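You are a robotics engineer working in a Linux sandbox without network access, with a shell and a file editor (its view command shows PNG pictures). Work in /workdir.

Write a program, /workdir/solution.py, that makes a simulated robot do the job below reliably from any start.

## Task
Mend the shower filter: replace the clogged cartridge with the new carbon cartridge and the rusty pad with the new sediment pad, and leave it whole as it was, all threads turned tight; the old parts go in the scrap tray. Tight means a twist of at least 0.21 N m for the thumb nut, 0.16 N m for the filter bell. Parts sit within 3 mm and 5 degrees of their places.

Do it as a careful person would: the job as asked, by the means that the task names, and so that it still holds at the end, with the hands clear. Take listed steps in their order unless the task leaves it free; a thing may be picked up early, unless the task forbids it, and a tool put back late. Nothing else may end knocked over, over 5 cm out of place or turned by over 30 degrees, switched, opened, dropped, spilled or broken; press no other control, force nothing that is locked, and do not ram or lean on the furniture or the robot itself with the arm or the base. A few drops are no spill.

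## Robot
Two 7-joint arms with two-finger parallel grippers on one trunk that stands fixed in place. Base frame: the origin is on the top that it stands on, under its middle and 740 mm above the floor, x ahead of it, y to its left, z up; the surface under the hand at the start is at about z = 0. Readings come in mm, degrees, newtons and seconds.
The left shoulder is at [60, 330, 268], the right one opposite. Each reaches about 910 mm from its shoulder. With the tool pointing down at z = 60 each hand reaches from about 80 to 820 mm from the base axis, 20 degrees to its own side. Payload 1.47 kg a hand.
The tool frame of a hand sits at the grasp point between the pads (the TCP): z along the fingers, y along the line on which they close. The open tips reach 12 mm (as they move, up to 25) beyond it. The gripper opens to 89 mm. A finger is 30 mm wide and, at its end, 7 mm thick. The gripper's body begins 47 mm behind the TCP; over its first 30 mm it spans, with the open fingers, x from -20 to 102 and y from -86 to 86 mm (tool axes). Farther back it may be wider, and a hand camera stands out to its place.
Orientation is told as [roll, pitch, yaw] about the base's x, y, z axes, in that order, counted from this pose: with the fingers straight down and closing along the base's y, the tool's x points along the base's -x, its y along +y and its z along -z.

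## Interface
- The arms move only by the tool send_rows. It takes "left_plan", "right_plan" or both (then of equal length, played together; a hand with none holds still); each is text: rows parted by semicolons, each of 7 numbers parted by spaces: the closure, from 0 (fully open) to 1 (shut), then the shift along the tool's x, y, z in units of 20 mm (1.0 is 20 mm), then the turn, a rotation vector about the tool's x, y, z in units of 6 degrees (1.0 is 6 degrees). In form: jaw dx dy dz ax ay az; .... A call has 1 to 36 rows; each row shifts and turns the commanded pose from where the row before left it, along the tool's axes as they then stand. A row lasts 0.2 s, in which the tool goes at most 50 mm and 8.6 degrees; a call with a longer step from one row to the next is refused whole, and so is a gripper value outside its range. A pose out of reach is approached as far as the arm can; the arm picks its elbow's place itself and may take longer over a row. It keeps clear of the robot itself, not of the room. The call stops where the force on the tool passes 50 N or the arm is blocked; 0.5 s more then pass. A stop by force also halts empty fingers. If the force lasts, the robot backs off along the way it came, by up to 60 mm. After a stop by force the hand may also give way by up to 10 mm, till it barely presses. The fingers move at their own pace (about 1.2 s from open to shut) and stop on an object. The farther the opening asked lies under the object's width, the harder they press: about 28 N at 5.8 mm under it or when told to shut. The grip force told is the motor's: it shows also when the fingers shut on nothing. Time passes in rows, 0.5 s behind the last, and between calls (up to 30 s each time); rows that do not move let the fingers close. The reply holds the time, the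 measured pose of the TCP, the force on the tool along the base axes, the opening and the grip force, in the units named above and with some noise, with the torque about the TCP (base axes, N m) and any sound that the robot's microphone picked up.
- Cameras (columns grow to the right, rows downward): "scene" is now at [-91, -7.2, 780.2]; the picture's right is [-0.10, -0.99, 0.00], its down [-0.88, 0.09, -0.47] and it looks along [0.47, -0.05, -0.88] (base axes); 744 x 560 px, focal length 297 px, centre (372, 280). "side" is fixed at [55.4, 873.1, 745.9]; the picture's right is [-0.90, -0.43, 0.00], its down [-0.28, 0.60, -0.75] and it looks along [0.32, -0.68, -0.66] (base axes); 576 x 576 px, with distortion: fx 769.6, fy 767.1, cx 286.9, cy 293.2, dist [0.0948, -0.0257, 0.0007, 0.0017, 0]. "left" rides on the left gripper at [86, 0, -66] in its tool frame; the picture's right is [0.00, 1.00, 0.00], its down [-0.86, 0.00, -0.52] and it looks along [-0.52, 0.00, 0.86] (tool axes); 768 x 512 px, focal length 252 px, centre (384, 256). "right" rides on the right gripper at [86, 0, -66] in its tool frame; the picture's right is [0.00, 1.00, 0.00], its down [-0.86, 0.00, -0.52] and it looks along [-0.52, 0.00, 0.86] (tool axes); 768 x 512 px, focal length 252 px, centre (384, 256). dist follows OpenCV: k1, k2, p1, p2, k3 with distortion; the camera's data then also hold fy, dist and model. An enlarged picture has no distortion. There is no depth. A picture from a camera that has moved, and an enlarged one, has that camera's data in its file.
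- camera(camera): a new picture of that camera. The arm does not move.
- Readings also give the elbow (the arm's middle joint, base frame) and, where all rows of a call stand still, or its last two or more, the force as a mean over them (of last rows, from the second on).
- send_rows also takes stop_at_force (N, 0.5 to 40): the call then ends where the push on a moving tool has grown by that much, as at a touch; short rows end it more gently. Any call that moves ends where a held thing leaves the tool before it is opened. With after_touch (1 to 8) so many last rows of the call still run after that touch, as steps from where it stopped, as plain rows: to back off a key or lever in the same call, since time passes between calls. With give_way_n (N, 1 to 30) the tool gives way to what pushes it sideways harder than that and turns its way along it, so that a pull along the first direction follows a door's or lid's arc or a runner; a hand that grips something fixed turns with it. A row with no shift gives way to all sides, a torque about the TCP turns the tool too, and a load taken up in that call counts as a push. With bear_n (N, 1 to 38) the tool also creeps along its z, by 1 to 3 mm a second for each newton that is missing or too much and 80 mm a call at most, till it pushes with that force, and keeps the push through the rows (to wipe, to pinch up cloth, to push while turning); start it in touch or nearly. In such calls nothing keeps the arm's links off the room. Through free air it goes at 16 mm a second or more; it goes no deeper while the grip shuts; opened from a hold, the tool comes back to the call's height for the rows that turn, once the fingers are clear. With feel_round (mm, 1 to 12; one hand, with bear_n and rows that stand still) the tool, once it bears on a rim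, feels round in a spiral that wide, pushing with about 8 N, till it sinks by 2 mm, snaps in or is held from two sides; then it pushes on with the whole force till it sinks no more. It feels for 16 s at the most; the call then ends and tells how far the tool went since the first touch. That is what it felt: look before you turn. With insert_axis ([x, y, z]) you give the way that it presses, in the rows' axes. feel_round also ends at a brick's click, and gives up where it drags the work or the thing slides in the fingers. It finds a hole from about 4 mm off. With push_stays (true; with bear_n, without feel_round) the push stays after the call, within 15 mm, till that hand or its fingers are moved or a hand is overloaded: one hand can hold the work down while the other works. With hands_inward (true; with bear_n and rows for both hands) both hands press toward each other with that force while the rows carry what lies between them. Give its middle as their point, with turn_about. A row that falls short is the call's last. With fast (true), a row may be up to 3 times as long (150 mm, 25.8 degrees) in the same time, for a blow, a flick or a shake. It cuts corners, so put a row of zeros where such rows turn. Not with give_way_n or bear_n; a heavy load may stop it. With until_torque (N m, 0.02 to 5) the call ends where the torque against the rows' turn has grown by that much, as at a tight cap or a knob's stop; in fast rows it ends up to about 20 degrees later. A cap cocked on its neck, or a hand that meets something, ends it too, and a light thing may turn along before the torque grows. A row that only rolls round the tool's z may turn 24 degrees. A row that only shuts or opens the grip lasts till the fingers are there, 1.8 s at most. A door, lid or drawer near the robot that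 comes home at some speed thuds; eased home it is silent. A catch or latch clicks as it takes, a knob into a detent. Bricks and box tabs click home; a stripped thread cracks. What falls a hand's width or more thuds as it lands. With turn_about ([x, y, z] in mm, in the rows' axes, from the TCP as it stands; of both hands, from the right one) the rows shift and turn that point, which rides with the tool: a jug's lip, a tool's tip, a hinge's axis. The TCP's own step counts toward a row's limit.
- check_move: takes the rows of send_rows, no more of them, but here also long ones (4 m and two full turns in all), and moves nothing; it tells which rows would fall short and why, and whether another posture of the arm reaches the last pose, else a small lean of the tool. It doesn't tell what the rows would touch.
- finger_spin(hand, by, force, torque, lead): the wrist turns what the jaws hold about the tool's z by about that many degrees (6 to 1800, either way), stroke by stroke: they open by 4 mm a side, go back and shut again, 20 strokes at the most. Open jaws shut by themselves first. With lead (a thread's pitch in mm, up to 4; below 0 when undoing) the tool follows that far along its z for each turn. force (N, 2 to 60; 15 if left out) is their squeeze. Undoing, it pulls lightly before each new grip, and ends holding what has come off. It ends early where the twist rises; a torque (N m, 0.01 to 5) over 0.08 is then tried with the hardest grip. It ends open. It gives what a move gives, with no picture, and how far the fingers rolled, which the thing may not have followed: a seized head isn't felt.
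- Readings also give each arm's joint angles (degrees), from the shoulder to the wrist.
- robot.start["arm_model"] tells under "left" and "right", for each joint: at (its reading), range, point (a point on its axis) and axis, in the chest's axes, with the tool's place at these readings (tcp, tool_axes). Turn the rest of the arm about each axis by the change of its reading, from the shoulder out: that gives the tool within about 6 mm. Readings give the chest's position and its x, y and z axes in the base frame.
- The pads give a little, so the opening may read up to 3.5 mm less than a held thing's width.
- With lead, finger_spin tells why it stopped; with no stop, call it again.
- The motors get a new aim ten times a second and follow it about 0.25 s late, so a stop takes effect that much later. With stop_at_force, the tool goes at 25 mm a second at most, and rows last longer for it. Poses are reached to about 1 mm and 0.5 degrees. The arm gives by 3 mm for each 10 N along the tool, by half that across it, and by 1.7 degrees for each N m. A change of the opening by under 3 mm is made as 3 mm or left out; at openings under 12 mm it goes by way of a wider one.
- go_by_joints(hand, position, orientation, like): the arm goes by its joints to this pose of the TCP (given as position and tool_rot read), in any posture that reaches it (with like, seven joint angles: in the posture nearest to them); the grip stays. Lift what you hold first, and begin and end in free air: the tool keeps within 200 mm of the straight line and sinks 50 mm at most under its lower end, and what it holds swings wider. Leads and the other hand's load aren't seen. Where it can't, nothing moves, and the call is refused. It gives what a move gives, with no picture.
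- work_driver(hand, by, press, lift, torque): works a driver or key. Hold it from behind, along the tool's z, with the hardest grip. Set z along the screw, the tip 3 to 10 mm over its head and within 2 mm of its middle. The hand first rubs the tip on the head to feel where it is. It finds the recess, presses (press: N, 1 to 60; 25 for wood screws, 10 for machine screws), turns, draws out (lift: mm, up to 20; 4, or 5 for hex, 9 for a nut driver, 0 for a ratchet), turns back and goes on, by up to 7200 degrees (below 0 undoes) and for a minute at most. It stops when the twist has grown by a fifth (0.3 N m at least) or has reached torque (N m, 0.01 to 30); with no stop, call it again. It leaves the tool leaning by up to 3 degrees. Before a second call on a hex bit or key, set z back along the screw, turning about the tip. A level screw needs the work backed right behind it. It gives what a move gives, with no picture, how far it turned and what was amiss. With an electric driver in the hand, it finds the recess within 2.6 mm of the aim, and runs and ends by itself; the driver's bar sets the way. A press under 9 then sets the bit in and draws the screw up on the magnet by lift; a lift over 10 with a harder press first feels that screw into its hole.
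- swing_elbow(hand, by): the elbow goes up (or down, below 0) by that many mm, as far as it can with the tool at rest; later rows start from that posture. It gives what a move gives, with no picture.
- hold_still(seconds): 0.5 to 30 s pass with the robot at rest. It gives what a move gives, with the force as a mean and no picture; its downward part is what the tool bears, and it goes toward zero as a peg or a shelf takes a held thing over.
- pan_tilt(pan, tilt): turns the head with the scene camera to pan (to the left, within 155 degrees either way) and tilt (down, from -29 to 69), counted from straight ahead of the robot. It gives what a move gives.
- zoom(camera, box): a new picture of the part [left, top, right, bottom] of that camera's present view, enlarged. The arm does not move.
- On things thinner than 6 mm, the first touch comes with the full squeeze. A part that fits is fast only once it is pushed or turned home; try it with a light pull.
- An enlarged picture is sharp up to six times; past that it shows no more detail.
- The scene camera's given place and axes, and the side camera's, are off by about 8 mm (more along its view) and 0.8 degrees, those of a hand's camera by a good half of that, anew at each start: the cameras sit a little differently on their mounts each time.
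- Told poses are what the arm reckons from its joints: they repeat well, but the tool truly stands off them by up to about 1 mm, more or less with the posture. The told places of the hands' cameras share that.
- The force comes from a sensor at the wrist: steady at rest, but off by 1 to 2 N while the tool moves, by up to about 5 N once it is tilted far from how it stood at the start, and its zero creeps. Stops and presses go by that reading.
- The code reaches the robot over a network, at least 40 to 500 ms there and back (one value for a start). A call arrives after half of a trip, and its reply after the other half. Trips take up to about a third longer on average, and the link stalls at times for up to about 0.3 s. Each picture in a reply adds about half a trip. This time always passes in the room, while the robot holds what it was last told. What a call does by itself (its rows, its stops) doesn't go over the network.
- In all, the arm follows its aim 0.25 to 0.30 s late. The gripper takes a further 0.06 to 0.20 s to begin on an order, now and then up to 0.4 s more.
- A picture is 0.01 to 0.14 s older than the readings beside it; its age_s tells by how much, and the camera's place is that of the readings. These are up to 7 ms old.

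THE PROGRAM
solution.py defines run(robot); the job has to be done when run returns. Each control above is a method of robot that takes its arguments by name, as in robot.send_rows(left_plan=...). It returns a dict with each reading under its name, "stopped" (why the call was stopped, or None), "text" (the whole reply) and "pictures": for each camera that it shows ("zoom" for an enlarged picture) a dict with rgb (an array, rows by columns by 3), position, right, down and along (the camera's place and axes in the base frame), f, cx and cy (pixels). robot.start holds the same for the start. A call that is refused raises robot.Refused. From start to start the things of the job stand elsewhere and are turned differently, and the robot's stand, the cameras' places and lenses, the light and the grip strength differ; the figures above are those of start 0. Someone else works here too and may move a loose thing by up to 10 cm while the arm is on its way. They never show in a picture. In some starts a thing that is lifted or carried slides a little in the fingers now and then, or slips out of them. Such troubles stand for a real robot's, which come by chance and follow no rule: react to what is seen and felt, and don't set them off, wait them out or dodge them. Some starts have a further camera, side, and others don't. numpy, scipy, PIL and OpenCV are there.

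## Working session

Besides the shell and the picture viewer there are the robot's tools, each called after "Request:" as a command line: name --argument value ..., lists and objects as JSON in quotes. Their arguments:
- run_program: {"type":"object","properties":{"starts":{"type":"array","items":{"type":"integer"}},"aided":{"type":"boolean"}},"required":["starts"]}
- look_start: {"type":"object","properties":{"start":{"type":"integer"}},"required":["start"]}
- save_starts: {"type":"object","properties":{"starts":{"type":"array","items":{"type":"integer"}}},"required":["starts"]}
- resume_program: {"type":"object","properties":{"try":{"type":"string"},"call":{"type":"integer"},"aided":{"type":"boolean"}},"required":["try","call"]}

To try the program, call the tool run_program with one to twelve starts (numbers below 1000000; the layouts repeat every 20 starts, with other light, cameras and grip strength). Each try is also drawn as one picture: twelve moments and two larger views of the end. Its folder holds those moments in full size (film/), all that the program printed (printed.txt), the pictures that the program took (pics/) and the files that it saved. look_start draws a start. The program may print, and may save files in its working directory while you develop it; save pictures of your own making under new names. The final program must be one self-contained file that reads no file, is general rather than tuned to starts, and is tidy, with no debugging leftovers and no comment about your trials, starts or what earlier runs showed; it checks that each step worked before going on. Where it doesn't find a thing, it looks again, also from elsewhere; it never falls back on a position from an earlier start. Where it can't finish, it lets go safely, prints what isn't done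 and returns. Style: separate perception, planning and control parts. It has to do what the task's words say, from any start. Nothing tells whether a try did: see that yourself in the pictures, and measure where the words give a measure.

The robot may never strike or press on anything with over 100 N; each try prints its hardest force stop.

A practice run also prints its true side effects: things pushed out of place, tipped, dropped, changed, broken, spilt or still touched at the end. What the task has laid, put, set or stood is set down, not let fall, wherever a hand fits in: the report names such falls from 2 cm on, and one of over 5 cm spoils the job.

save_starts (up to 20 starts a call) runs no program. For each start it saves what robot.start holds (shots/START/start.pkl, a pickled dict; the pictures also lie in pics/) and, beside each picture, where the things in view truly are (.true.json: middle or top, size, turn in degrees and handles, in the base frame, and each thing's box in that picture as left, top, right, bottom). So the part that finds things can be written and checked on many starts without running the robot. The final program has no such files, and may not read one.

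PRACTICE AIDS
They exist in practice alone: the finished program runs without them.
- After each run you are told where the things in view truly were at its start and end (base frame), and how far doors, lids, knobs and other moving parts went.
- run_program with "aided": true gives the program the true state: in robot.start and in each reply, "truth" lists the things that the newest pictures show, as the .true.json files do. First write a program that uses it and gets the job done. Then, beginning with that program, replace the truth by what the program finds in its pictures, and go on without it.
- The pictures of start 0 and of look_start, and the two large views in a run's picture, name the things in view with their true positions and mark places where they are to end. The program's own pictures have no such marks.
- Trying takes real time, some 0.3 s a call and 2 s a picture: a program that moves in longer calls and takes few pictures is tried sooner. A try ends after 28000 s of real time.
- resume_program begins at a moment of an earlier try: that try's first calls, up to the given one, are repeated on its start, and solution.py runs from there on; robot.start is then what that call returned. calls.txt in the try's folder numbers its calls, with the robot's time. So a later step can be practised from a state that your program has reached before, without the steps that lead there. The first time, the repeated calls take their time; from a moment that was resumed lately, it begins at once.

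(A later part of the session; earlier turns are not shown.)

```bash
cd /workdir && wc -l src/*.py && cat src/a_geometry.py src/b_things.py
```

```text
  124 src/a_geometry.py
  184 src/b_things.py
  407 src/c_perception.py
  433 src/d_planning.py
  219 src/e_control.py
  451 src/f_job.py
 1818 total
"""Mend the shower filter.

The file has five parts: geometry, the things of the job, perception, planning
and control, and last the job itself. Lengths are in mm, angles in degrees.
"""
import contextlib
import functools
import itertools
import math
import re
from dataclasses import dataclass, replace

import cv2
import numpy as np
from scipy import ndimage
from scipy.spatial.transform import Rotation

# =============================================================================
# Geometry
# =============================================================================

UP = np.array([0.0, 0.0, 1.0])
TOOL_DOWN = np.diag([-1.0, 1.0, -1.0])


def turn(vector):
    """Rotation matrix of a rotation vector in degrees."""
    return Rotation.from_rotvec(np.array(vector, float), degrees=True).as_matrix()


def turn_vector(matrix):
    return Rotation.from_matrix(matrix).as_rotvec(degrees=True)


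def swing(start, end):
    """The least rotation that takes one unit vector to another."""
    axis = np.cross(start, end)
    size = np.linalg.norm(axis)
    return turn(axis / size * angle(start, end)) if size > 1e-9 else np.eye(3)


def angle(a, b):
    return math.degrees(math.acos(np.clip(np.dot(a, b), -1, 1)))


def bearing(vector):
    return math.degrees(math.atan2(vector[1], vector[0]))


def heading(degrees):
    return np.array([math.cos(math.radians(degrees)), math.sin(math.radians(degrees)), 0.0])


def circle(radius, count=36):
    return radius * np.array([heading(360 * k / count) for k in range(count)])


def wrap(degrees):
    return (degrees + 180) % 360 - 180


def flat_distance(a, b):
    return math.hypot(a[0] - b[0], a[1] - b[1])


class Pose:
    """A place p and axes R (as columns)."""

    def __init__(self, p=(0, 0, 0), R=None):
        self.p = np.array(p, float)
        self.R = np.eye(3) if R is None else np.array(R, float)

    def __matmul__(self, other):
        return Pose(self.p + self.R @ other.p, self.R @ other.R)

    def __call__(self, points):
        return np.asarray(points, float) @ self.R.T + self.p

    def inverse(self):
        return Pose(-self.R.T @ self.p, self.R.T)

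    def local(self, points):
        return (np.asarray(points, float) - self.p) @ self.R

    def moved(self, shift):
        return Pose(self.p + shift, self.R)

    def raised(self, height):
        return self.moved(UP * height)

    def at_height(self, z):
        return Pose([self.p[0], self.p[1], z], self.R)

    def nudged(self, change):
        """Shifted and turned in its own axes by six numbers."""
        return self @ Pose(change[:3], turn(change[3:]))

    @property
    def axis(self):
        return self.R[:, 2]

    @property
    def yaw(self):
        return bearing(self.R[:, 0])

    @property
    def tilt(self):
        return min(angle(self.axis, UP), angle(self.axis, -UP))


def swung(pose, pivot, vector):
    """The pose turned about a point by a rotation vector."""
    return Pose(pivot) @ Pose(R=turn(vector)) @ pose.moved(-pivot)


def upright(x, y, z=0.0, yaw=0.0):
    return Pose([x, y, z], turn([0, 0, yaw]))


def tool_down(point, azimuth):
    """The tool pointing down, with its camera toward the azimuth."""
    return Pose(point, turn([0, 0, azimuth - 180]) @ TOOL_DOWN)


# =============================================================================
# The things of the job
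# =============================================================================


@dataclass(frozen=True)
class Cylinder:
    """A cylinder on the z axis."""
    radius: float
    foot: float
    top: float
    seen: str = "top foot side"    # the edges that show in pictures
    sidelong: str = ""             # those that show as well when it is seen from its side

    def edges(self, eye):
        """Points on its edges as seen from the eye, and their tangents."""
        distance = math.hypot(eye[0], eye[1])
        seen = self.seen + (self.sidelong if abs(eye[2] - self.top) < distance else "")
        edges = []
        for name, z in (("top", self.top), ("foot", self.foot)):
            if name in seen:
                a = np.linspace(0, 2 * np.pi, int(24 + 2 * self.radius), endpoint=False)
                ring = np.c_[np.cos(a), np.sin(a), 0 * a]
                edges.append((ring * self.radius + UP * z, np.cross(UP, ring)))
        if "side" in seen and distance > 1.2 * self.radius:
            line = np.outer(np.arange(self.foot + 1.5, self.top - 1, 3), UP)
            aside = math.degrees(math.acos(self.radius / distance))
            for way in (bearing(eye) - aside, bearing(eye) + aside):
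                edges.append((line + self.radius * heading(way), 0 * line + UP))
        return edges

    def hides(self, points, eye):
        ray = eye - points
        rise = np.where(abs(ray[:, 2]) < 1e-6, 1e-6, ray[:, 2])
        ends = (np.array([[self.foot + 0.2], [self.top - 0.2]]) - points[:, 2]) / rise
        first, last = np.maximum(ends.min(0), 0), np.minimum(ends.max(0), 1)
        along = -(points[:, :2] * ray[:, :2]).sum(1) / ((ray[:, :2] ** 2).sum(1) + 1e-9)
        nearest = points[:, :2] + np.clip(along, first, last)[:, None] * ray[:, :2]
        return (first < last) & (np.hypot(*nearest.T) < self.radius - 0.05)

    def gap(self, points):
        aside = np.hypot(points[:, 0], points[:, 1]) - self.radius
        return np.maximum(aside, np.maximum(points[:, 2] - self.top, self.foot - points[:, 2]))


@dataclass(frozen=True)
class Box:
    """A box about the z axis, hollow if it has a wall. Its top or its silhouette shows."""
    half_x: float
    half_y: float
    foot: float
    top: float
    seen: str = "top"
    wall: float = 0.0

    def edges(self, eye):
        edges = []
        for side in range(4 if self.seen else 0):
            out, half = (self.half_y, self.half_x) if side % 2 else (self.half_x, self.half_y)
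            normal, tangent = heading(90 * side), heading(90 * side + 90)
            z = self.foot if self.seen == "silhouette" and eye @ normal > out else self.top
            line = np.outer(np.linspace(-0.85, 0.85, 26) * half, tangent)
            edges.append((line + out * normal + UP * z, 0 * line + tangent))
        return edges

    def hides(self, points, eye):
        return np.zeros(len(points), bool)

    def gap(self, points):
        aside = np.maximum(abs(points[:, 0]) - self.half_x, abs(points[:, 1]) - self.half_y)
        if self.wall:
            aside = np.maximum(aside, -aside - self.wall)
        return np.maximum(aside, points[:, 2] - self.top)


def lifted(shape, height, **changes):
    return tuple(replace(solid, foot=solid.foot + height, top=solid.top + height, **changes)
                 for solid in shape)


@dataclass(frozen=True)
class Colour:
    """Log ratios to the table's wood: red to green, blue to green, and brightness."""
    mean: tuple
    spread: tuple

    def likeness(self, tones):
        return np.exp(-0.5 * (((tones - self.mean) / self.spread) ** 2).sum(-1))

    def hue_likeness(self, tones):
        return Colour(self.mean[:2], self.spread[:2]).likeness(tones[..., :2])


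WOOD = Colour((0.02, -0.065, -0.1), (0.07, 0.085, 0.5))
WHITE = Colour((-0.09, 0.15, 0.33), (0.06, 0.06, 0.2))
PAPER = Colour((-0.08, 0.13, 0.05), (0.06, 0.06, 0.25))
GREY = Colour((-0.1, 0.17, -0.15), (0.06, 0.07, 0.4))
BLUE = Colour((-0.5, 0.6, -0.35), (0.22, 0.22, 0.4))
TEAL = Colour((-0.58, 0.12, -0.05), (0.22, 0.12, 0.4))
ORANGE = Colour((0.42, -0.42, -0.3), (0.18, 0.25, 0.4))
TAN = Colour((0.04, -0.11, -0.3), (0.06, 0.09, 0.2))
RED = Colour((0.8, 0.15, -0.8), (0.35, 0.15, 0.6))


@dataclass(frozen=True, eq=False)
class Part:
    """A round part of the filter. Its frame is at the middle of its foot, z up its axis."""
    name: str
    shape: tuple
    colour: Colour
    face: tuple          # inner radius, outer radius and height of its coloured upper face
    seat: float          # height of its foot in the whole filter
    height: float
    width: float         # across the place where it is gripped
    tips: float          # height of the finger tips over its foot when gripped
    pitch: float = 0.0   # of its thread
    thread: float = 0.0  # how far over the seat its foot meets the thread
    tight: float = 0.0   # the least twist, in N m
    waist: tuple = ()    # width and height of the place where it is gripped once it has toppled

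    @property
    def radius(self):
        return max(solid.radius for solid in self.shape)

    def middle(self, pose):
        return pose(UP * self.height / 2)

    def reversed(self, pose):
        """The pose end for end; all parts but the bell are the same either way."""
        return pose @ Pose(UP * self.height, TOOL_DOWN)

    def lowest(self, pose):
        return (self.middle(pose)[2] - self.height / 2 * abs(pose.axis[2])
                - self.radius * math.hypot(*pose.axis[:2]))


def disc(name, colour, height, seat):
    shape = (Cylinder(24.9, 0.7, height - 0.7), Cylinder(6.6, 0.7, height - 0.7, "top foot"))
    return Part(name, shape, colour, (7, 25, height), seat, height, width=50, tips=2.5)


def cartridge(name, colour):
    shape = (Cylinder(24.9, 0.8, 5.4, "top foot"), Cylinder(24.3, 6.4, 36, "foot side"),
             Cylinder(24.9, 36.6, 41.3, "top foot"), Cylinder(6.6, 0.7, 41.3, "top"))
    return Part(name, shape, colour, (7, 25, 42), seat=46, height=42, width=50, tips=21)


OLD_CARTRIDGE = cartridge("clogged cartridge", TAN)
NEW_CARTRIDGE = cartridge("new carbon cartridge", BLUE)
RING = disc("mineral ring", TEAL, height=16, seat=88)
OLD_PAD = disc("rusty pad", ORANGE, height=12, seat=104)
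NEW_PAD = disc("new sediment pad", WHITE, height=12, seat=104)
NUT = Part("thumb nut", (Cylinder(14.6, 0.7, 13.3), Cylinder(4.4, 0.7, 13.5, "top")),
           GREY, (4.6, 14.5, 14), seat=116, height=14, width=29, tips=3,
           pitch=1.25, thread=11, tight=0.21)
BELL = Part("filter bell",
            (Cylinder(33.5, 0, 13.6, "", "top foot side"), Cylinder(31.6, 13.6, 101, "", "side"),
             Cylinder(32.5, 101, 103.8, "top foot"), Cylinder(16.7, 108, 128.8, "top side"),
             Cylinder(14.75, 128.8, 131, "top")),
            WHITE, (0, 32, 106), seat=36, height=131, width=33.5, tips=115.5,
            pitch=2.5, thread=7.5, tight=0.16, waist=(63, 80))

STEM_TOP = 128.0
BASE = (Box(58.6, 40.9, 0, 8), Box(66, 12, 0, 34, ""), Cylinder(35, 8, 46, ""))
STEM = (Cylinder(6, 46, 113, "side"), Cylinder(4, 113, 127, "side"),
        Cylinder(3, 127, STEM_TOP, "top"))
TRAY_FLOOR = 4.0
TRAY = (Box(79, 59, 5, 29.5, "silhouette", wall=4),)
BOARD_TOP = 8.0
BOARD = (Box(45, 85, 0, BOARD_TOP),)
LEAFLET = (Box(148.5, 228, -150, 0),)    # with a margin, as its place is known only roughly
LEAFLET_FACE = Pose(R=turn([0, -63, 0])) @ Pose([148.5, 0, 0])


def filter_shape(parts):
    """The head with these parts on it. Discs have play on the stem, so they only hide."""
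    if BELL in parts:
        return BASE + lifted(BELL.shape, BELL.seat)
    shape = BASE + STEM
    for part in parts:
        shape += lifted(part.shape, part.seat, **({} if part.pitch else {"seen": ""}))
    return shape
```

```bash
cd /workdir && cat src/c_perception.py
```

```text
# =============================================================================
# Perception
# =============================================================================

CELL = 2.0
TABLE = np.stack(np.meshgrid(np.arange(-60, 520, CELL), np.arange(-520, 620, CELL), [0.0],
                             indexing="ij"), -1)[:, :, 0]

# How firmly a fit holds on to its first guess: x, y, z and the turns about them.
FREE_PART = np.array([0.01, 0.01, 0.01, 0.02, 0.02, 1e3])
LEVEL = np.array([0.01, 0.01, 0.01, 1e4, 1e4, 0.01])
STANDING = np.array([0.01, 0.01, 3.0, 40.0, 40.0, 0.01])
ON_TABLE = np.array([0.01, 0.01, 1e3, 1e4, 1e4, 0.01])
MOUNT = np.array([0.02, 0.02, 0.02, 1.0, 1.0, 1.0])


def picture_pose(picture):
    axes = np.c_[picture["right"], picture["down"], picture["along"]]
    return Pose(picture["position"], Rotation.from_matrix(axes).as_matrix())


def sample(image, pixels):
    pixels = np.clip(pixels, -9, 9999).astype(np.float32)
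    return cv2.remap(image, pixels[..., 0], pixels[..., 1], cv2.INTER_LINEAR,
                     borderMode=cv2.BORDER_REPLICATE)


def table_from(x):
    return TABLE[TABLE[:, 0, 0] >= x]


def cell_of(points):
    index = np.round((points[..., :2] - TABLE[0, 0, :2]) / CELL).astype(int)
    index = np.clip(index, 0, np.array(TABLE.shape[:2]) - 1)
    return index[..., 0], index[..., 1]


class View:
    """A picture, with its camera's told place corrected by the error of the mount."""

    def __init__(self, picture, mount, wood=None):
        self.told = picture_pose(picture)
        self.pose = self.told @ mount
        self.focus = picture["f"]
        self.centre = np.array([picture["cx"], picture["cy"]]) - 0.5
        self.rgb = np.asarray(picture["rgb"], np.float32)[..., :3]
        self.lab = cv2.cvtColor(self.rgb / 255, cv2.COLOR_RGB2Lab) * np.float32([1, 1.5, 1.5])
        self.smooth = cv2.GaussianBlur(self.lab, (0, 0), 1.0)
        self.wood = self.table_colour() if wood is None else wood
        red, green, blue = np.moveaxis(np.log((self.rgb + 2) / (np.float32(self.wood) + 2)), -1, 0)
        self.tones = np.stack([red - green, blue - green, green], -1)

    def project(self, points, pose=None):
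        local = (pose or self.pose).local(points)
        return self.centre + self.focus * local[..., :2] / np.maximum(local[..., 2:], 1)

    def scale(self, points):
        """Pixels for each mm at these points."""
        return self.focus / np.maximum(self.pose.local(points)[..., 2], 1)

    def shows(self, points):
        pixels = self.project(points)
        return ((pixels > 2) & (pixels < np.array(self.rgb.shape[1::-1]) - 3)).all(-1)

    def table_colour(self):
        near = TABLE[(abs(TABLE[..., 0] - 170) < 120) & (abs(TABLE[..., 1]) < 260)][::7]
        return np.median(sample(self.rgb, self.project(near[self.shows(near)])[None])[0], 0)

    def tones_at(self, points):
        return sample(self.tones, self.project(points))

    def likeness(self, colour, points):
        return colour.likeness(self.tones_at(points)) * self.shows(points)

    def outline(self, shape, pose):
        """A shape's visible edges: own points, pixels, normals in the picture, scales."""
        eye = pose.local(self.pose.p)
        points, tangents = map(np.vstack, zip(*(e for solid in shape for e in solid.edges(eye))))
        hidden = np.any([solid.hides(points, eye) for solid in shape], 0)
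        keep = ~hidden & self.shows(pose(points))
        points, tangents = points[keep], tangents[keep]
        pixels = self.project(pose(points))
        along = self.project(pose(points + 0.1 * tangents)) - pixels
        normals = along[:, ::-1] * [-1, 1] / (np.linalg.norm(along, axis=1)[:, None] + 1e-9)
        return points, pixels, normals, self.scale(pose(points))


class Edges:
    """The edges that a view has within some mm of a shape's outline."""

    def __init__(self, view, shape, pose, reach):
        self.view = view
        self.points, pixels, self.normals, self.scales = view.outline(shape, pose)
        self.pixels, self.weights = pixels, np.zeros(len(pixels))
        if len(pixels) == 0:
            return
        width = max(reach * np.median(self.scales), 2.5)
        steps = np.arange(-math.ceil(width) - 1, math.ceil(width) + 1.1, 0.5)
        lines = pixels[:, None] + steps[:, None] * self.normals[:, None]
        along = self.normals[:, None, ::-1] * [-2, 2]
        profile = sum(sample(view.smooth, lines + k * along) for k in (-1, 0, 1)) / 3
        slope = np.linalg.norm(profile[:, 2:] - profile[:, :-2], axis=2)
        before, here, after = slope[:, :-2], slope[:, 1:-1], slope[:, 2:]
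        peaks = (here >= before) & (here > after) & (here > 0.7)
        merit = peaks * np.sqrt(here) * np.exp(-(steps[2:-2] / width) ** 2)
        best = np.arange(len(pixels)), merit.argmax(1)
        bend = np.minimum(before[best] - 2 * here[best] + after[best], -1e-6)
        offset = steps[2:-2][best[1]] + np.clip(0.25 * (before[best] - after[best]) / bend, -1, 1)
        self.pixels = pixels + offset[:, None] * self.normals
        self.weights = peaks[best] * np.minimum(here[best] / 3, 1)

    def misses(self, pose, camera=None):
        """How far, in mm, the outline at this pose lies from the edges."""
        pixels = self.view.project(pose(self.points), camera)
        return ((pixels - self.pixels) * self.normals).sum(1) / self.scales

    def support(self, pose):
        """The share of the outline that lies on an edge."""
        close = abs(self.misses(pose)) < np.maximum(0.5, 1.2 / self.scales)
        return (close * np.minimum(2 * self.weights, 1)).sum() / max(len(close), 40)


@dataclass
class Fit:
    pose: Pose
    support: float


def solve(misses, weights, stiffness, change, tolerance):
    """Robust Gauss-Newton steps; the stiffness draws the change toward zero."""
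    for _ in range(4):
        now = misses(change)
        slopes = np.array([misses(change + d) - now for d in 1e-3 * np.eye(len(change))]) / 1e-3
        trust = weights / (1 + (now / tolerance) ** 2)
        change = change - np.linalg.solve((slopes * trust) @ slopes.T + np.diag(stiffness),
                                          slopes @ (trust * now) + stiffness * change)
    return change


def refine(view, shape, guess, stiffness, reaches=(3, 2, 1.2, 0.8, 0.8)):
    """Draw a shape's outline onto the edges near it."""
    change = np.zeros(6)
    for reach in reaches:
        edges = Edges(view, shape, guess.nudged(change), reach)
        change = solve(lambda c: edges.misses(guess.nudged(c)), edges.weights, stiffness,
                       change, reach / 3)
    pose = guess.nudged(change)
    return Fit(pose, edges.support(pose))


def align(view, shape, guesses, span, step=1.0):
    """Slide each guess level over the picture to where its outline meets the most edges."""
    size = step * float(view.scale(guesses[0].p))
    blurred = cv2.GaussianBlur(view.lab, (0, 0), max(0.8 * size, 0.8))
    slopes = [cv2.Sobel(blurred, -1, *order) * (max(size, 1) / 8) for order in ((1, 0), (0, 1))]
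    line = np.arange(-span, span + 0.1, step)
    shifts = np.stack(np.meshgrid(line, line, [0.0]), -1).reshape(-1, 3)
    fits = []
    for guess in guesses:
        points, _, normals, _ = view.outline(shape, guess)
        if len(points) < 20:
            continue
        few = slice(None, None, 1 + len(points) // 130)
        moved = guess(points[few]) + shifts[:, None]
        across, down = (sample(slope, view.project(moved)) for slope in slopes)
        x, y = normals[few].T[..., None].astype(np.float32)
        strength = np.maximum(np.linalg.norm(across * x + down * y, axis=2)
                              - np.linalg.norm(across * y - down * x, axis=2), 0)
        scores = (strength / (strength + 2) * view.shows(moved)).mean(1)
        fits.append(Fit(guess.moved(shifts[scores.argmax()]), scores.max()))
    return [fit.pose for fit in sorted(fits, key=lambda fit: -fit.support)]


def best_fit(view, shape, guesses, stiffness, span, step=1.0, tries=3):
    poses = align(view, shape, guesses, span, step)[:tries]
    fits = [refine(view, shape, pose, stiffness) for pose in poses]
    return max(fits, key=lambda fit: fit.support, default=Fit(guesses[0], 0.0))


def hue_of(view, part, pose):
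    """The tones of a part's upper face, or of its rim where it is seen from its side."""
    inner, outer, height = part.face
    eye = pose.local(view.pose.p)
    if eye[2] - height > math.hypot(eye[0], eye[1]) / 2:
        points = circle((inner + 2 * outer) / 3)
    else:
        points = outer * np.array([heading(bearing(eye) + by) for by in range(-50, 51, 5)])
    return np.median(view.tones_at(pose(points + UP * (height - 3))[None])[0], 0)


def is_part(view, part, fit, least):
    """Whether a fit has the least support and the part's hue; a fine fit may be further off hue."""
    hue = hue_of(view, part, fit.pose)
    own, *rivals = (colour.hue_likeness(hue) for colour in (part.colour, GREY, TEAL))
    return fit.support > least and own > max(0.005 if fit.support > 0.85 else 0.05, max(rivals) / 3)


def stands_out(view, part, pose):
    """Whether most of what surrounds a part in the view is of another hue."""
    around = Pose(part.middle(pose), view.pose.R)(circle(1.5 * part.radius))
    return np.median(part.colour.hue_likeness(view.tones_at(around[None]))) < 0.1


def tipped(part, pose, tilt, ways):
    """The pose tipped about the part's upper face, in so many directions."""
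    face = pose(UP * part.face[2])
    return [swung(pose, face, tilt * pose.R @ heading(360 * k / ways)) for k in range(ways)]


def slipped(part, pose, axis):
    """The pose, and what it may become by sliding down or swinging about the grip's axis."""
    pivot = pose(UP * (part.tips + part.height) / 2)
    poses = [swung(pose, pivot, by * axis) for by in (0, -8, 8, -18, 18, -30, 30, -45, 45)]
    return poses + [other.raised(-by) for other in poses[:3] for by in (6, 12, 18)]


def measure_part(view, part, guesses, span, axis=UP, least_tilt=7):
    """The pose of a part near one of the guesses, or None.

    A part that may as well be square to the axis, or on its seat, is taken to be so.
    """
    fit = best_fit(view, part.shape, guesses, FREE_PART, span, tries=9)
    if not is_part(view, part, fit, 0.72 if part is NUT else 0.6):
        return None
    square = Pose(fit.pose(UP * part.height) - axis * part.height,
                  swing(fit.pose.axis, axis) @ fit.pose.R)
    square = refine(view, part.shape, square, LEVEL, (2, 1.2, 0.8))
    if abs(square.pose.p[2] - part.seat) < 2:
        square = refine(view, part.shape, square.pose.at_height(part.seat), ON_TABLE, (2, 1.2, 0.8))
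    askew = angle(fit.pose.axis, axis) > least_tilt and square.support < fit.support - 0.05
    return fit.pose if askew else square.pose


def grounded(view, part, pose):
    """The pose drawn along the line of sight till the part touches the table."""
    sight = view.pose.p - part.middle(pose)
    return pose.moved(-sight * part.lowest(pose) / sight[2])


def toppled(view, part, middle, tilts):
    """Poses on the table, tilted every way, whose middle shows at this point in the view."""
    foot = Pose(-UP * part.height / 2)
    return [grounded(view, part, Pose(middle, turn(tilt * heading(way))) @ foot)
            for tilt in tilts for way in range(0, 360, 15)]


def find_toppled(view, part, guess):
    """The pose of a part that leans or lies where the guess shows in the view, or None.

    From its side the nut looks like any grey corner, so it has to stand out as well.
    """
    tilts = range(30, 111 if part is BELL else 91, 20)
    rough = align(view, part.shape, toppled(view, part, part.middle(guess), tilts), 24, 2.0)
    guesses = [swung(pose, part.middle(pose), by * UP) for pose in rough[:6] for by in (0, -5, 5)]
    fit = best_fit(view, part.shape, guesses, FREE_PART, 6, tries=9)
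    found = is_part(view, part, fit, 0.72) and (part is not NUT or stands_out(view, part, fit.pose))
    return fit.pose if found else None


def lying_near(view, part, place, most=3):
    """Places in a wide view, about this one, where the outline of the part on its side fits."""
    guesses = toppled(view, part, np.r_[place[:2], part.radius], (90,))
    poses = align(view, part.shape, guesses, 140, 3.5)[:most]
    return [Pose(part.middle(pose) - UP * part.height / 2) for pose in poses]


def measure_head(view, stack, guess):
    """The pose of the head with these parts on it, close to the guess, or None."""
    guesses = [upright(*guess.p[:2], yaw=guess.yaw + by) for by in range(-16, 17, 4)]
    fit = best_fit(view, filter_shape(stack), guesses, STANDING, 8)
    return fit.pose if fit.support > 0.5 else None


def find_head(view, near, span):
    """The head's rough pose, by the outline of its foot plate, or None."""
    guesses = [upright(*near[:2], yaw=yaw) for yaw in range(0, 180, 6)]
    fit = best_fit(view, BASE + (Cylinder(33, 46, 140, ""),), guesses, LEVEL, span, 3.0)
    return upright(*fit.pose.p[:2], yaw=fit.pose.yaw) if fit.support > 0.5 else None


def calibrate(views, shape, guess):
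    """The error of a hand camera's mount, from views of one standing thing, or None."""
    loose = np.array([0.01, 0.01, 0.01, 1.0, 1.0, 0.1])
    heights = [guess.raised(z) for z in (-10, -5, 0, 5, 10)]
    poses = [best_fit(view, shape, heights, loose, 18).pose for view in views]
    change = np.zeros(12)
    for reach in (6, 2, 1.5, 1.2, 0.8, 0.8):
        edges = [Edges(view, shape, pose, min(reach, 2)) for view, pose in zip(views, poses)]

        def misses(c):
            mount, pose = Pose().nudged(c[:6]), guess.nudged(c[6:])
            return np.concatenate([e.misses(pose, e.view.told @ mount) for e in edges])

        weights = np.concatenate([e.weights for e in edges])
        stiffness = np.r_[MOUNT, STANDING * [1, 1, 1e4, 1, 1, 1]]
        change = solve(misses, weights, stiffness, change, reach / 3)
        mount, poses = Pose().nudged(change[:6]), [guess.nudged(change[6:])] * len(views)
        for view in views:
            view.pose = view.told @ mount
    good = np.median([e.support(poses[0]) for e in edges]) > 0.6
    return mount if good else None


def sightings(view, part, foot, most=4):
    """Places in a wide view where a face of the part's size and colour shows, best first."""
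    inner, outer, height = part.face
    radii = np.hypot(*np.mgrid[-24:25, -24:25]) * CELL
    face = (radii > inner + 1) & (radii < outer - 1)
    around = (radii > outer + 3) & (radii < outer + 11)
    hole = radii < inner - 1
    pattern = face / face.sum() - 0.8 * around / around.sum() - 0.25 * hole / max(hole.sum(), 1)
    score = cv2.filter2D(view.likeness(part.colour, TABLE + UP * (foot + height)), -1, pattern)
    peaks = (score == ndimage.maximum_filter(score, int(2 * outer / CELL))) & (score > 0.1)
    return [Pose(p + UP * foot) for p in TABLE[peaks][np.argsort(-score[peaks])]][:most]


def measure_tray(view, guess, span=14):
    guesses = [guess.nudged([0, 0, 0, 0, 0, by]) for by in (0, -4, 4)]
    fit = best_fit(view, TRAY, guesses, ON_TABLE, span, 2.0)
    floor = fit.pose(np.mgrid[-60:61:10, -40:41:10, 15:16].T.reshape(1, -1, 3))
    return fit.pose if fit.support > 0.3 and view.likeness(RED, floor).mean() > 0.25 else None


def find_tray(view):
    """The largest red patch of the tray's size."""
    labels, count = ndimage.label(view.likeness(RED, TABLE + UP * 25) > 0.2)
    for label in 1 + np.argsort(-np.bincount(labels.ravel())[1:])[:min(count, 3)]:
        middle, sides, yaw = cv2.minAreaRect(TABLE[labels == label][:, :2].astype(np.float32))
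        if 135 < max(sides) < 200 and 95 < min(sides) < 150:
            return measure_tray(view, upright(*middle, yaw=yaw + 90 * (sides[0] < sides[1])))
    return None


def find_board(view, near):
    guesses = [upright(*near[:2], yaw=yaw) for yaw in range(-24, 25, 4)]
    fit = best_fit(view, BOARD, guesses, ON_TABLE, 100, 3.0)
    return fit.pose if fit.support > 0.4 else None


def find_leaflet(view):
    """The pose of the leaflet's face: paper inside its outline, none just outside."""
    def grid(xs, ys):
        return LEAFLET_FACE(np.stack(np.meshgrid(xs, ys, [0.0]), -1).reshape(-1, 3))

    inside = np.vstack([grid([-141, -132], np.linspace(-200, 200, 12)),
                        grid(np.linspace(-120, 60, 6), [-203, 203])])
    outside = np.vstack([grid([-156, -170], np.linspace(-200, 200, 12)),
                         grid(np.linspace(-120, 60, 6), [-222, 222])])
    places = table_from(220)[::2, ::4].reshape(-1, 1, 3)
    paper = np.pad(PAPER.likeness(view.tones)[1:-1, 1:-1], 1)
    best = Fit(None, 0.35)
    for yaw in range(-24, 25, 3):
        within, without = (sample(paper, view.project(places + upright(0, 0, yaw=yaw)(points)))
                           for points in (inside, outside))
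        scores = within.mean(1) - without.mean(1)
        if scores.max() > best.support:
            best = Fit(upright(*places[scores.argmax(), 0, :2], yaw=yaw) @ LEAFLET_FACE,
                       scores.max())
    return best.pose


def shadow_of(view, shape, pose):
    """The cells of the table that a thing covers in a view."""
    points = []
    for solid in shape:
        eye = pose.local(view.pose.p)
        points += [edge[0] for z in (solid.foot, solid.top)
                   for edge in replace(solid, top=z, seen="top").edges(eye)]
    rays = pose(np.vstack(points)) - view.pose.p
    ground = view.pose.p - rays * (view.pose.p[2] / np.minimum(rays[:, 2:], -1))
    mask = np.zeros(TABLE.shape[:2], np.uint8)
    cv2.fillConvexPoly(mask, cv2.convexHull(np.stack(cell_of(ground)[::-1], -1)), 1)
    return ndimage.binary_dilation(mask, iterations=8)


def covered(view, things):
    return np.any([shadow_of(view, shape, pose) for shape, pose in things], 0)


def cover(view, things, narrowest=20):
    """The cells that show bare wood, and patches that show neither it nor one of the things."""
    cells = int(narrowest / 2 / CELL)
    other = ndimage.binary_opening(view.likeness(WOOD, TABLE) < 0.15, iterations=min(cells, 4))
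    unknown = other & ~covered(view, things) & view.shows(TABLE)
    return ~other, ndimage.binary_opening(unknown, iterations=cells)


def map_table(view, things):
    """For each cell, how far it is to the end of the bare wood and to unknown clutter."""
    wood, clutter = cover(view, things)
    return [CELL * ndimage.distance_transform_edt(cells) for cells in (wood, ~clutter)]


def newcomers(view, part, things, clutter, most=3):
    """Places where something of about the part's size has come to lie on the wood."""
    wood, unknown = cover(view, things, min(part.height - 4, 20))
    labels, count = ndimage.label(unknown & (clutter > 6))
    found = []
    for patch in (labels == label for label in range(1, count + 1)):
        if 0.3 < patch.sum() * CELL ** 2 / (2 * part.radius * max(part.height, part.radius)) < 3:
            around = wood[ndimage.binary_dilation(patch, iterations=8) & ~patch].mean()
            ground = TABLE[patch].mean(0)
            middle = ground + (view.pose.p - ground) * part.radius / view.pose.p[2]
            found.append(Fit(Pose(middle - UP * part.height / 2), around))
    return [fit.pose for fit in sorted(found, key=lambda fit: -fit.support)[:most]]
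```

```bash
cd /workdir && cat src/d_planning.py
```

```text
# =============================================================================
# Planning
# =============================================================================

ASIDE, IN_TRAY, ON_FILTER = "aside", "in the scrap tray", "on the filter"
STEPS = ((BELL, ASIDE), (NUT, ASIDE), (OLD_PAD, IN_TRAY), (RING, ASIDE), (OLD_CARTRIDGE, IN_TRAY),
         (NEW_CARTRIDGE, ON_FILTER), (RING, ON_FILTER), (NEW_PAD, ON_FILTER), (NUT, ON_FILTER),
         (BELL, ON_FILTER))

SIDE = {"left": 1, "right": -1}
FULL_OPENING = 89.0
MOST_ROLL = 140
PLAY = 17          # how much wider than a part the fingers open
SQUEEZE = 11       # how much narrower they are told to shut, which gives the full force
STAND_OFF = 45     # how far back from a grip the hand stops for a last look
LEANS = (0, -10, 10, -20, 20, -32, 32, -45, 45, -62, 62)    # of the tool from a part's axis
SLIGHT_LEAN = 25
CROSSWISE = 76     # the lean from which on the hand cannot stand the bell up
STEEPEST = 55      # the tilt of the hand at which the other parts are left to settle upright
CLUTTER_TOP = 80
BESIDE = 85        # how far from the stem the bell goes up and down
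MIDDLE = np.array([290.0, 0.0, 0.0])    # of the room that the arms work in
ROBOT = (((Cylinder(70, 0, 300),), Pose([60, 330, 0])),
         ((Cylinder(70, 0, 300),), Pose([60, -330, 0])),
         ((Box(55, 35, 0, 700),), Pose()))


class Scene:
    """What is known of the things on the table."""

    def __init__(self):
        self.stack = [OLD_CARTRIDGE, RING, OLD_PAD, NUT, BELL]
        self.loose = {NEW_CARTRIDGE: None, NEW_PAD: None}
        self.head = self.tray = self.board = self.leaflet = None
        self.last_slip = None
        self.bare = self.clutter = None

    def seat_of(self, part):
        return upright(*self.head(UP * (part.seat + part.height))[:2], part.seat)

    def pose_of(self, part):
        return self.seat_of(part) if self.head and part in self.stack else self.loose.get(part)

    def on_stem(self, pose):
        return flat_distance(pose.p, self.head.p) < 8 and pose.p[2] > 30

    def in_tray(self, part, pose):
        x, y, _ = self.tray.local(part.middle(pose))
        return abs(x) < TRAY[0].half_x - 15 and abs(y) < TRAY[0].half_y - 15

    def may_rest(self, part, pose):
        """Whether a part seen at this pose has room there, and something under it."""
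        if self.on_stem(pose):
            return part.seat - 10 < part.lowest(pose) < STEM_TOP + 4
        rims = pose(np.vstack([circle(part.radius) + UP * z for z in (0, part.face[2])]))
        on_clutter = self.clutter is not None and self.clutter[cell_of(pose.p)] < part.radius
        return (-14 < part.lowest(pose) < (CLUTTER_TOP if on_clutter else 16)
                and gaps([(BASE, self.head), *ROBOT], rims).min() > -6)

    def shun(self, place):
        """Note that the table is not bare at this place."""
        self.bare = np.minimum(self.bare, np.linalg.norm(TABLE - place, axis=2) - 40)

    def remove(self, part):
        self.loose.pop(part, None)
        self.stack = [other for other in self.stack if other is not part]

    def put(self, part, pose):
        self.remove(part)
        if pose and self.on_stem(pose) and abs(pose.p[2] - part.seat) < 1 and pose.tilt < 3:
            self.stack.append(part)
        else:
            self.loose[part] = pose

    def things(self, but=None, head=True):
        """The shapes and poses of the things that stand up from the table."""
        things = [(part.shape, pose) for part, pose in self.loose.items() if part is not but]
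        things += [(TRAY, self.tray), (LEAFLET, self.leaflet)]
        things += [(filter_shape(self.stack), self.head)] if head else []
        return [(shape, pose) for shape, pose in things if pose]

    def in_view(self, but=None):
        """All that is known to hide the table."""
        return self.things(but) + list(ROBOT) + ([(BOARD, self.board)] if self.board else [])

    def clear_level(self):
        """The height from which on anything may be carried over the filter and the parts."""
        tops = [part.seat + part.height for part in self.stack]
        return 20 + max(tops + self.loose_tops() + [BELL.height])

    def loose_tops(self):
        return [pose.p[2] + part.height for part, pose in self.loose.items() if pose]

    def level_at(self, place):
        """The height from which on the bell may be carried over this place."""
        if flat_distance(place, self.head.p) < BESIDE - 6:
            return self.clear_level()
        if self.clutter[cell_of(place)] < BELL.radius + 8:
            return CLUTTER_TOP + 10
        return 12 + max(self.loose_tops() + [BOARD_TOP + NEW_CARTRIDGE.height])


def shoulder(hand):
    return np.array([60.0, 330.0 * SIDE[hand], 268.0])


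def azimuth(tool):
    return bearing(swing(tool.axis, -UP) @ tool.R[:, 0])


def roll_of(hand, tool):
    """How far the hand's camera is turned from facing away from the shoulder."""
    return wrap(azimuth(tool) - bearing(tool.p - shoulder(hand)))


def are_close(one, other, distance, degrees):
    miss = one.inverse() @ other
    return np.linalg.norm(miss.p) < distance and np.linalg.norm(turn_vector(miss.R)) < degrees


def rolled(tool, degrees):
    return tool @ Pose(R=turn([0, 0, degrees]))


def may_reach(hand, tool):
    wrist = tool([0, 0, -247]) - shoulder(hand)
    stretch = math.hypot(math.hypot(*wrist[:2]) - 76, wrist[2])
    return 104 < stretch < 645 and abs(roll_of(hand, tool)) <= MOST_ROLL


def path(hand, start, end, stride=45.0, twist=8.0):
    """Poses along a straight line, turning the way that keeps the wrist within its range."""
    swept = wrap(bearing(end.p - shoulder(hand)) - bearing(start.p - shoulder(hand)))
    turned = swept + roll_of(hand, end) - roll_of(hand, start)
    count = math.ceil(max(np.linalg.norm(end.p - start.p) / stride,
                          (abs(turned) + 1.3 * angle(start.axis, end.axis)) / twist, 1))
    poses = []
    for share in np.linspace(0, 1, count + 1)[1:]:
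        axis = start.axis + share * (end.axis - start.axis)
        tool = tool_down(start.p + share * (end.p - start.p), azimuth(start) + share * turned)
        poses.append(Pose(tool.p, swing(-UP, axis / np.linalg.norm(axis)) @ tool.R))
    return poses


def safe_height(scene, tool, load):
    """The height of the TCP at which the fingers and their load pass over what is there.

    The bell bounces far if it falls, so it is kept low; the hand on it is high enough anyway.
    """
    low = load is BELL and tool.tilt < SLIGHT_LEAN
    level = scene.level_at(tool.p) if low else scene.clear_level()
    return level + 26 + (load.tips if load else 0) + tool.tilt / 2


def way_over(scene, hand, start, end, load):
    """The corners of the way up, across at a safe height, and down."""
    poses = [start] + path(hand, start, end, stride=8)
    tilted = max(start, end, key=lambda pose: pose.tilt)
    heights = [safe_height(scene, Pose(pose.p, tilted.R), load) for pose in poses]
    if flat_distance(start.p, end.p) < 10 and abs(wrap(azimuth(end) - azimuth(start))) < 10:
        heights = [max(start.p[2], end.p[2])] * len(poses)
    corners = [start.at_height(max(start.p[2], heights[0]))]
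    for pose, height, next_height in zip(poses, heights, heights[1:]):
        if height != next_height:
            corners += [pose.at_height(height), pose.at_height(next_height)]
    return corners + [end.at_height(max(end.p[2], heights[-1]))]


def stand_off(tool):
    """The pose from which the open fingers slide down past what they are to grip."""
    way = UP - (UP @ tool.R[:, 1]) * tool.R[:, 1]
    return tool.moved(STAND_OFF * way / np.linalg.norm(way))


def tip_reach(opening):
    """How far the finger tips stand beyond the TCP; they swing forward as they shut."""
    return math.sqrt(55 ** 2 - (35.5 - (FULL_OPENING - opening) / 2) ** 2) - 30


def hand_points(opening):
    """Points on the fingers, their links, the camera and the wrist, in the tool's axes."""
    tip, inner = tip_reach(opening), opening / 2
    blocks = (((-15, 15), (inner, inner + 8), (tip - 17, tip)),
              ((-15, 15), (inner, inner + 17), (tip - 45, tip - 17)),
              ((-20, 20), (inner, inner + 42), (-77, tip - 45)),
              ((20, 102), (0, 25), (-100, -47)),
              ((-45, 45), (0, 55), (-240, -77)))
    half = np.vstack([np.mgrid[x[0]:x[1]:4j, y[0]:y[1]:3j, z[0]:z[1]:3j].reshape(3, -1).T
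                      for x, y, z in blocks])
    return np.vstack([half, half * [1, -1, 1]])


def gaps(things, points):
    """How far each point is from the nearest of the things."""
    nearest = np.full(len(points), np.inf)
    for shape, pose in things:
        local = pose.local(points)
        nearest = np.min([nearest] + [solid.gap(local) for solid in shape], 0)
    return nearest


def grip_width(part, pose):
    """Across the place where a part is gripped, given its pose on the table or in the hand."""
    return part.waist[0] if part.waist and pose.tilt > SLIGHT_LEAN else part.width


def clearances(scene, tools, part, width, at_head):
    """For each pose, the room of the open and the shut hand: to things, and to clutter."""
    own = np.vstack([hand_points(width), hand_points(width + PLAY)])
    points = np.array([tool(own) for tool in tools]).reshape(-1, 3)
    room = gaps(scene.things(but=part, head=not at_head), points)
    room[points[:, 2] < 1] = -np.inf
    if scene.board:
        over_board = gaps([(BOARD, scene.board)], points * [1, 1, 0]) < 3
        room[over_board & (points[:, 2] < BOARD_TOP + 1)] = -np.inf
    clutter = np.maximum(scene.clutter[cell_of(points)], points[:, 2] - CLUTTER_TOP)
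    return room.reshape(len(tools), -1).min(1), clutter.reshape(len(tools), -1).min(1)


def ranked(scene, hand, now, options, part, width, at_head, least_room=2):
    """Of (tool pose, cost) options, the poses with room for the hand, best first."""
    options = [(tool, cost) for tool, cost in options if may_reach(hand, tool)]
    if not options:
        return []
    tools = [tool for tool, _ in options]
    room, clutter = clearances(scene, tools, part, width, at_head)
    rolls = np.array([roll_of(hand, tool) for tool in tools])
    costs = (np.array([cost for _, cost in options]) + 2 * np.maximum(16 - room, 0)
             + 200 * (room < 2) + 2 * np.maximum(12 - clutter, 0) + (rolls / 40) ** 2
             + abs(rolls - roll_of(hand, now)) / 30)
    return [tools[k] for k in np.argsort(costs) if room[k] > least_room]


def leaning(degrees):
    return TOOL_DOWN @ turn([0, degrees, 0])


def tip_grips(part, most_lean, highers):
    """(Tool in the part's axes, cost). Fingers that lean hold it near their lower corner."""
    options = [(Pose(UP * (part.tips + higher), leaning(lean))
                @ Pose([np.clip(lean / 4, -12, 12), 0, -tip_reach(part.width)]),
                2.5 * abs(lean) + 4 * higher)
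               for lean in LEANS if abs(lean) <= most_lean for higher in highers]
    return [option for option in options if option[0](hand_points(part.width))[:, 2].min() > 1.2]


def crosswise_grips(part):
    """(Tool in the part's axes, cost), with the finger tips just past its axis."""
    tips = Pose([0, 0, 6 - tip_reach(part.width)])
    return [(Pose(UP * part.height / 2, leaning(lean)) @ tips, 240 - 2 * abs(lean))
            for lean in (-90, -76, 76, 62)]


def waist_grips(part):
    """(Tool in the part's axes, cost). Crosswise fingers can only lay it down elsewhere."""
    height = part.waist[1]
    kinds = [(45, height), (62, height)] + [(90, height - lower) for lower in (0, 25, 50)]
    return [(Pose(UP * z, leaning(side * lean)) @ Pose([0, 0, -5]), 2.5 * lean)
            for lean, z in kinds for side in (-1, 1)]


def grips(scene, hand, now, part, pose):
    """Tool poses that take the part where it is, best first."""
    at_head, width = scene.on_stem(pose), grip_width(part, pose)
    fallen = pose.tilt > SLIGHT_LEAN
    if width != part.width:
        kinds = waist_grips(part)
    elif fallen:
        kinds = tip_grips(part, 90, (0, 3)) + crosswise_grips(part)
    else:
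        kinds = tip_grips(part, 0, (0,)) if at_head else tip_grips(part, SLIGHT_LEAN, (0, 3))
    ends = [pose] if part is BELL else [pose, part.reversed(pose)]
    tools = [(end @ upright(0, 0, yaw=spin) @ grip, cost)
             for end in ends for grip, cost in kinds for spin in range(0, 360, 15)]
    options = [(tool, cost + (tool.tilt / 6) ** 2)
               for tool, cost in tools if angle(tool.axis, -UP) < 70]
    return ranked(scene, hand, now, options, part, width, at_head, -5 if fallen else 2)


def hold_of(part, tool, pose):
    """The part's pose in the tool's axes, taken with its top toward the hand and its camera."""
    hold = tool.inverse() @ pose
    return hold if part is BELL or hold.axis @ [2, 0, -3] > 0 else part.reversed(hold)


def free_spots(scene, hand, part, most=12):
    """(Place, cost) on bare wood, in easy reach and out of the way of the work still to come.

    To the sides the table is trusted only as far as something is known to stand on it.
    """
    points = table_from(70)[::5, ::5].reshape(-1, 3)
    ys = [pose.p[1] for _, pose in scene.in_view()]
    points = points[(points[:, 1] >= min(ys)) & (points[:, 1] <= max(ys))]
    points = points[scene.bare[cell_of(points)] > part.radius + 8]
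    if scene.board:
        points = points[gaps([(BOARD, scene.board)], points) > part.radius + 10]
    shares = [scene.clutter[cell_of(points)] / (50 + part.height / 2),
              gaps(ROBOT, points) / (100 + part.height / 3)]
    for shape, pose in scene.things(but=part):
        tall = part is BELL or shape is BELL.shape
        shares.append(gaps([(shape, pose)], points) / (120 if tall else 70))
    fits = gaps(scene.things(but=part), points) > part.radius + 12
    reach = np.linalg.norm((points - shoulder(hand))[:, :2], axis=1)
    costs = (150 * (1 - np.minimum(np.min(shares, 0), 1))
             + np.maximum(abs(reach - 440) - 180, 0) / 2
             + np.linalg.norm(points - scene.head.p, axis=1) / 15
             + np.maximum(abs(points[:, 0] - MIDDLE[0]) - 110, 0) * 0.8)
    spots = []
    for k in np.argsort(costs):
        if fits[k] and all(flat_distance(points[k], spot) > 35 for spot, _ in spots):
            spots.append((points[k], costs[k]))
    return spots[:most]


def tray_slots(scene, part):
    """(Place, cost) on the tray's floor; the ends come first, to leave room for another."""
    others = [other.middle(pose) for other, pose in scene.loose.items()
              if pose and other is not part]
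    slots = [(scene.tray([x, y, TRAY_FLOOR]), abs(abs(x) - 35) + abs(y) / 3)
             for x in (-43, -35, -20, 0, 20, 35, 43) for y in (-20, 0, 20)]
    return [slot for slot in slots if all(flat_distance(slot[0], p) > 58 for p in others)]


def placings(scene, hand, now, part, hold, goal):
    """Tool poses that leave the held part upright at the goal if they can, best first."""
    if part is BELL and hold.tilt > CROSSWISE:
        return layings(scene, hand, now, part, hold)
    if goal == ON_FILTER:
        places = [(scene.seat_of(part).p, 0)]
    else:
        places = tray_slots(scene, part) if goal == IN_TRAY else free_spots(scene, hand, part)
    options = [(upright(*place, spin) @ hold.inverse(), cost)
               for place, cost in places for spin in range(0, 360, 20)]
    if part is not BELL and hold.tilt > STEEPEST:
        options = [(on_rim(part, tool, hold), cost) for tool, cost in options]
    if part is BELL and goal == ON_FILTER:
        coming = bearing(scene.head.p - now.p)
        options = [(tool, abs(wrap(azimuth(tool) - coming)) / 3) for tool, _ in options]
    return ranked(scene, hand, now, options, part, grip_width(part, hold), goal == ON_FILTER)


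def on_rim(part, tool, hold):
    """The tool swung up to its steepest tilt, with the part's rim just over the table."""
    axis = np.cross(tool.axis, -UP)
    by = (angle(tool.axis, -UP) - STEEPEST) * axis / np.linalg.norm(axis)
    tool = swung(tool, part.middle(tool @ hold), by)
    return tool.raised(4 - part.lowest(tool @ hold))


def layings(scene, hand, now, part, hold):
    """Tool poses that lay a part that is held crosswise where it can then be stood up."""
    options = []
    for (place, cost), way in itertools.product(free_spots(scene, hand, part), range(0, 360, 20)):
        held = tool_down(place, way) @ hold
        level = swing(held.axis, heading(bearing(held.axis))) @ held.R
        pose = Pose(place + UP * part.radius, level) @ Pose(-UP * part.height / 2)
        spine = pose(np.outer(np.linspace(0, part.height, 6), UP)) * [1, 1, 0]
        if min(gaps(scene.in_view(but=part), spine).min(),
               scene.clutter[cell_of(spine)].min()) > part.radius:
            askew = abs(wrap(bearing(pose.axis) - bearing(shoulder(hand) - place)))
            options.append((pose @ hold.inverse(), cost + askew / 4))
    tools = ranked(scene, hand, now, options, part, grip_width(part, hold), False)[:24]
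    return [tool for tool in tools
            if any((grip.inverse() @ tool @ hold).tilt < CROSSWISE
                   for grip in grips(scene, hand, tool, part, tool @ hold)[:1])]


def hover(scene, tool, part, goal):
    """Where the hand stops, before it leaves the part with this pose, to see both clearly."""
    if goal == ON_FILTER:
        tool = tool.moved(-(BESIDE if part is BELL else part.radius + 15) * heading(azimuth(tool)))
    return tool.at_height(safe_height(scene, tool, part))


def placing_at(place, now, hold):
    """The tool pose, turned as little as may be from now, with the held part on this axis."""
    held = now @ hold
    return Pose(place.p, swing(held.axis, place.axis) @ held.R) @ hold.inverse()


def next_stop(part, hold, goal):
    """The goal, or aside for a new grip if the part sits too askew in the fingers for it."""
    if goal == ON_FILTER and part.pitch:
        return goal if hold.tilt < 3.5 and math.hypot(*hold.p[:2]) < 3 else ASIDE
    return goal if hold.tilt < SLIGHT_LEAN else ASIDE


def plumb_grip(part, pose, facing):
    """The tool straight over an upright part, at the height of its grip."""
    return tool_down(pose.p + UP * (part.tips + tip_reach(part.width)), facing)


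def rolls_with_room(scene, hand, tool, part, way):
    """The tool rolled on in steps of 10 degrees, for as long as the hand has room."""
    count = int((MOST_ROLL + way * roll_of(hand, tool)) / 10)
    tools = [rolled(tool, way * 10 * k) for k in range(count + 1)]
    room, _ = clearances(scene, tools, part, part.width, at_head=True)
    return tools[:int(np.argmin(np.r_[room[1:] > 8, False])) + 1]


def calibration_poses(hand, head):
    """Tool poses round the filter, at several heights and on and off its axis."""
    poses = []
    for roll, height, aside in ((110, 310, 0), (110, 225, 0), (55, 245, 60), (0, 225, 0),
                                (-25, 300, -60), (-55, 225, 0), (-110, 235, 40)):
        tool = tool_down(head.p + UP * height, bearing(head.p - shoulder(hand)) + roll)
        poses.append(tool @ Pose([0, aside, 0]))
    return poses if hand == "right" else poses[::-1]


def whereabouts(view, scene, part):
    """Where a loose part may be by a wide view, the likeliest places first."""
    if scene.loose[part]:
        yield scene.loose[part]
    robot = covered(view, ROBOT)
    seen = sightings(view, part, BOARD_TOP / 2, most=12)
    yield from [pose for pose in seen if not robot[cell_of(pose.p)]][:4]
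    yield from (scene.seat_of(part).at_height(z) for z in (part.seat + part.thread, 115))
    if scene.clutter is not None:
        yield from newcomers(view, part, scene.in_view(but=part), scene.clutter)
    last = scene.loose[part] or scene.last_slip
    if last and part.height > part.radius:
        yield from lying_near(view, part, last.p)


def viewpoints(hand):
    """Tool poses that look over the table: the first takes in all of it."""
    others = [np.array(point) for point in ((300, 150, 380), (280, -130, 380), (330, 330, 400))]
    return [tool_down([220, 0, 400], 180)] + [
        tool_down(point, bearing(point - shoulder(hand)) + roll)
        for point, roll in zip(others, (-60 * SIDE[hand], 0, 60 * SIDE[hand]))]
```

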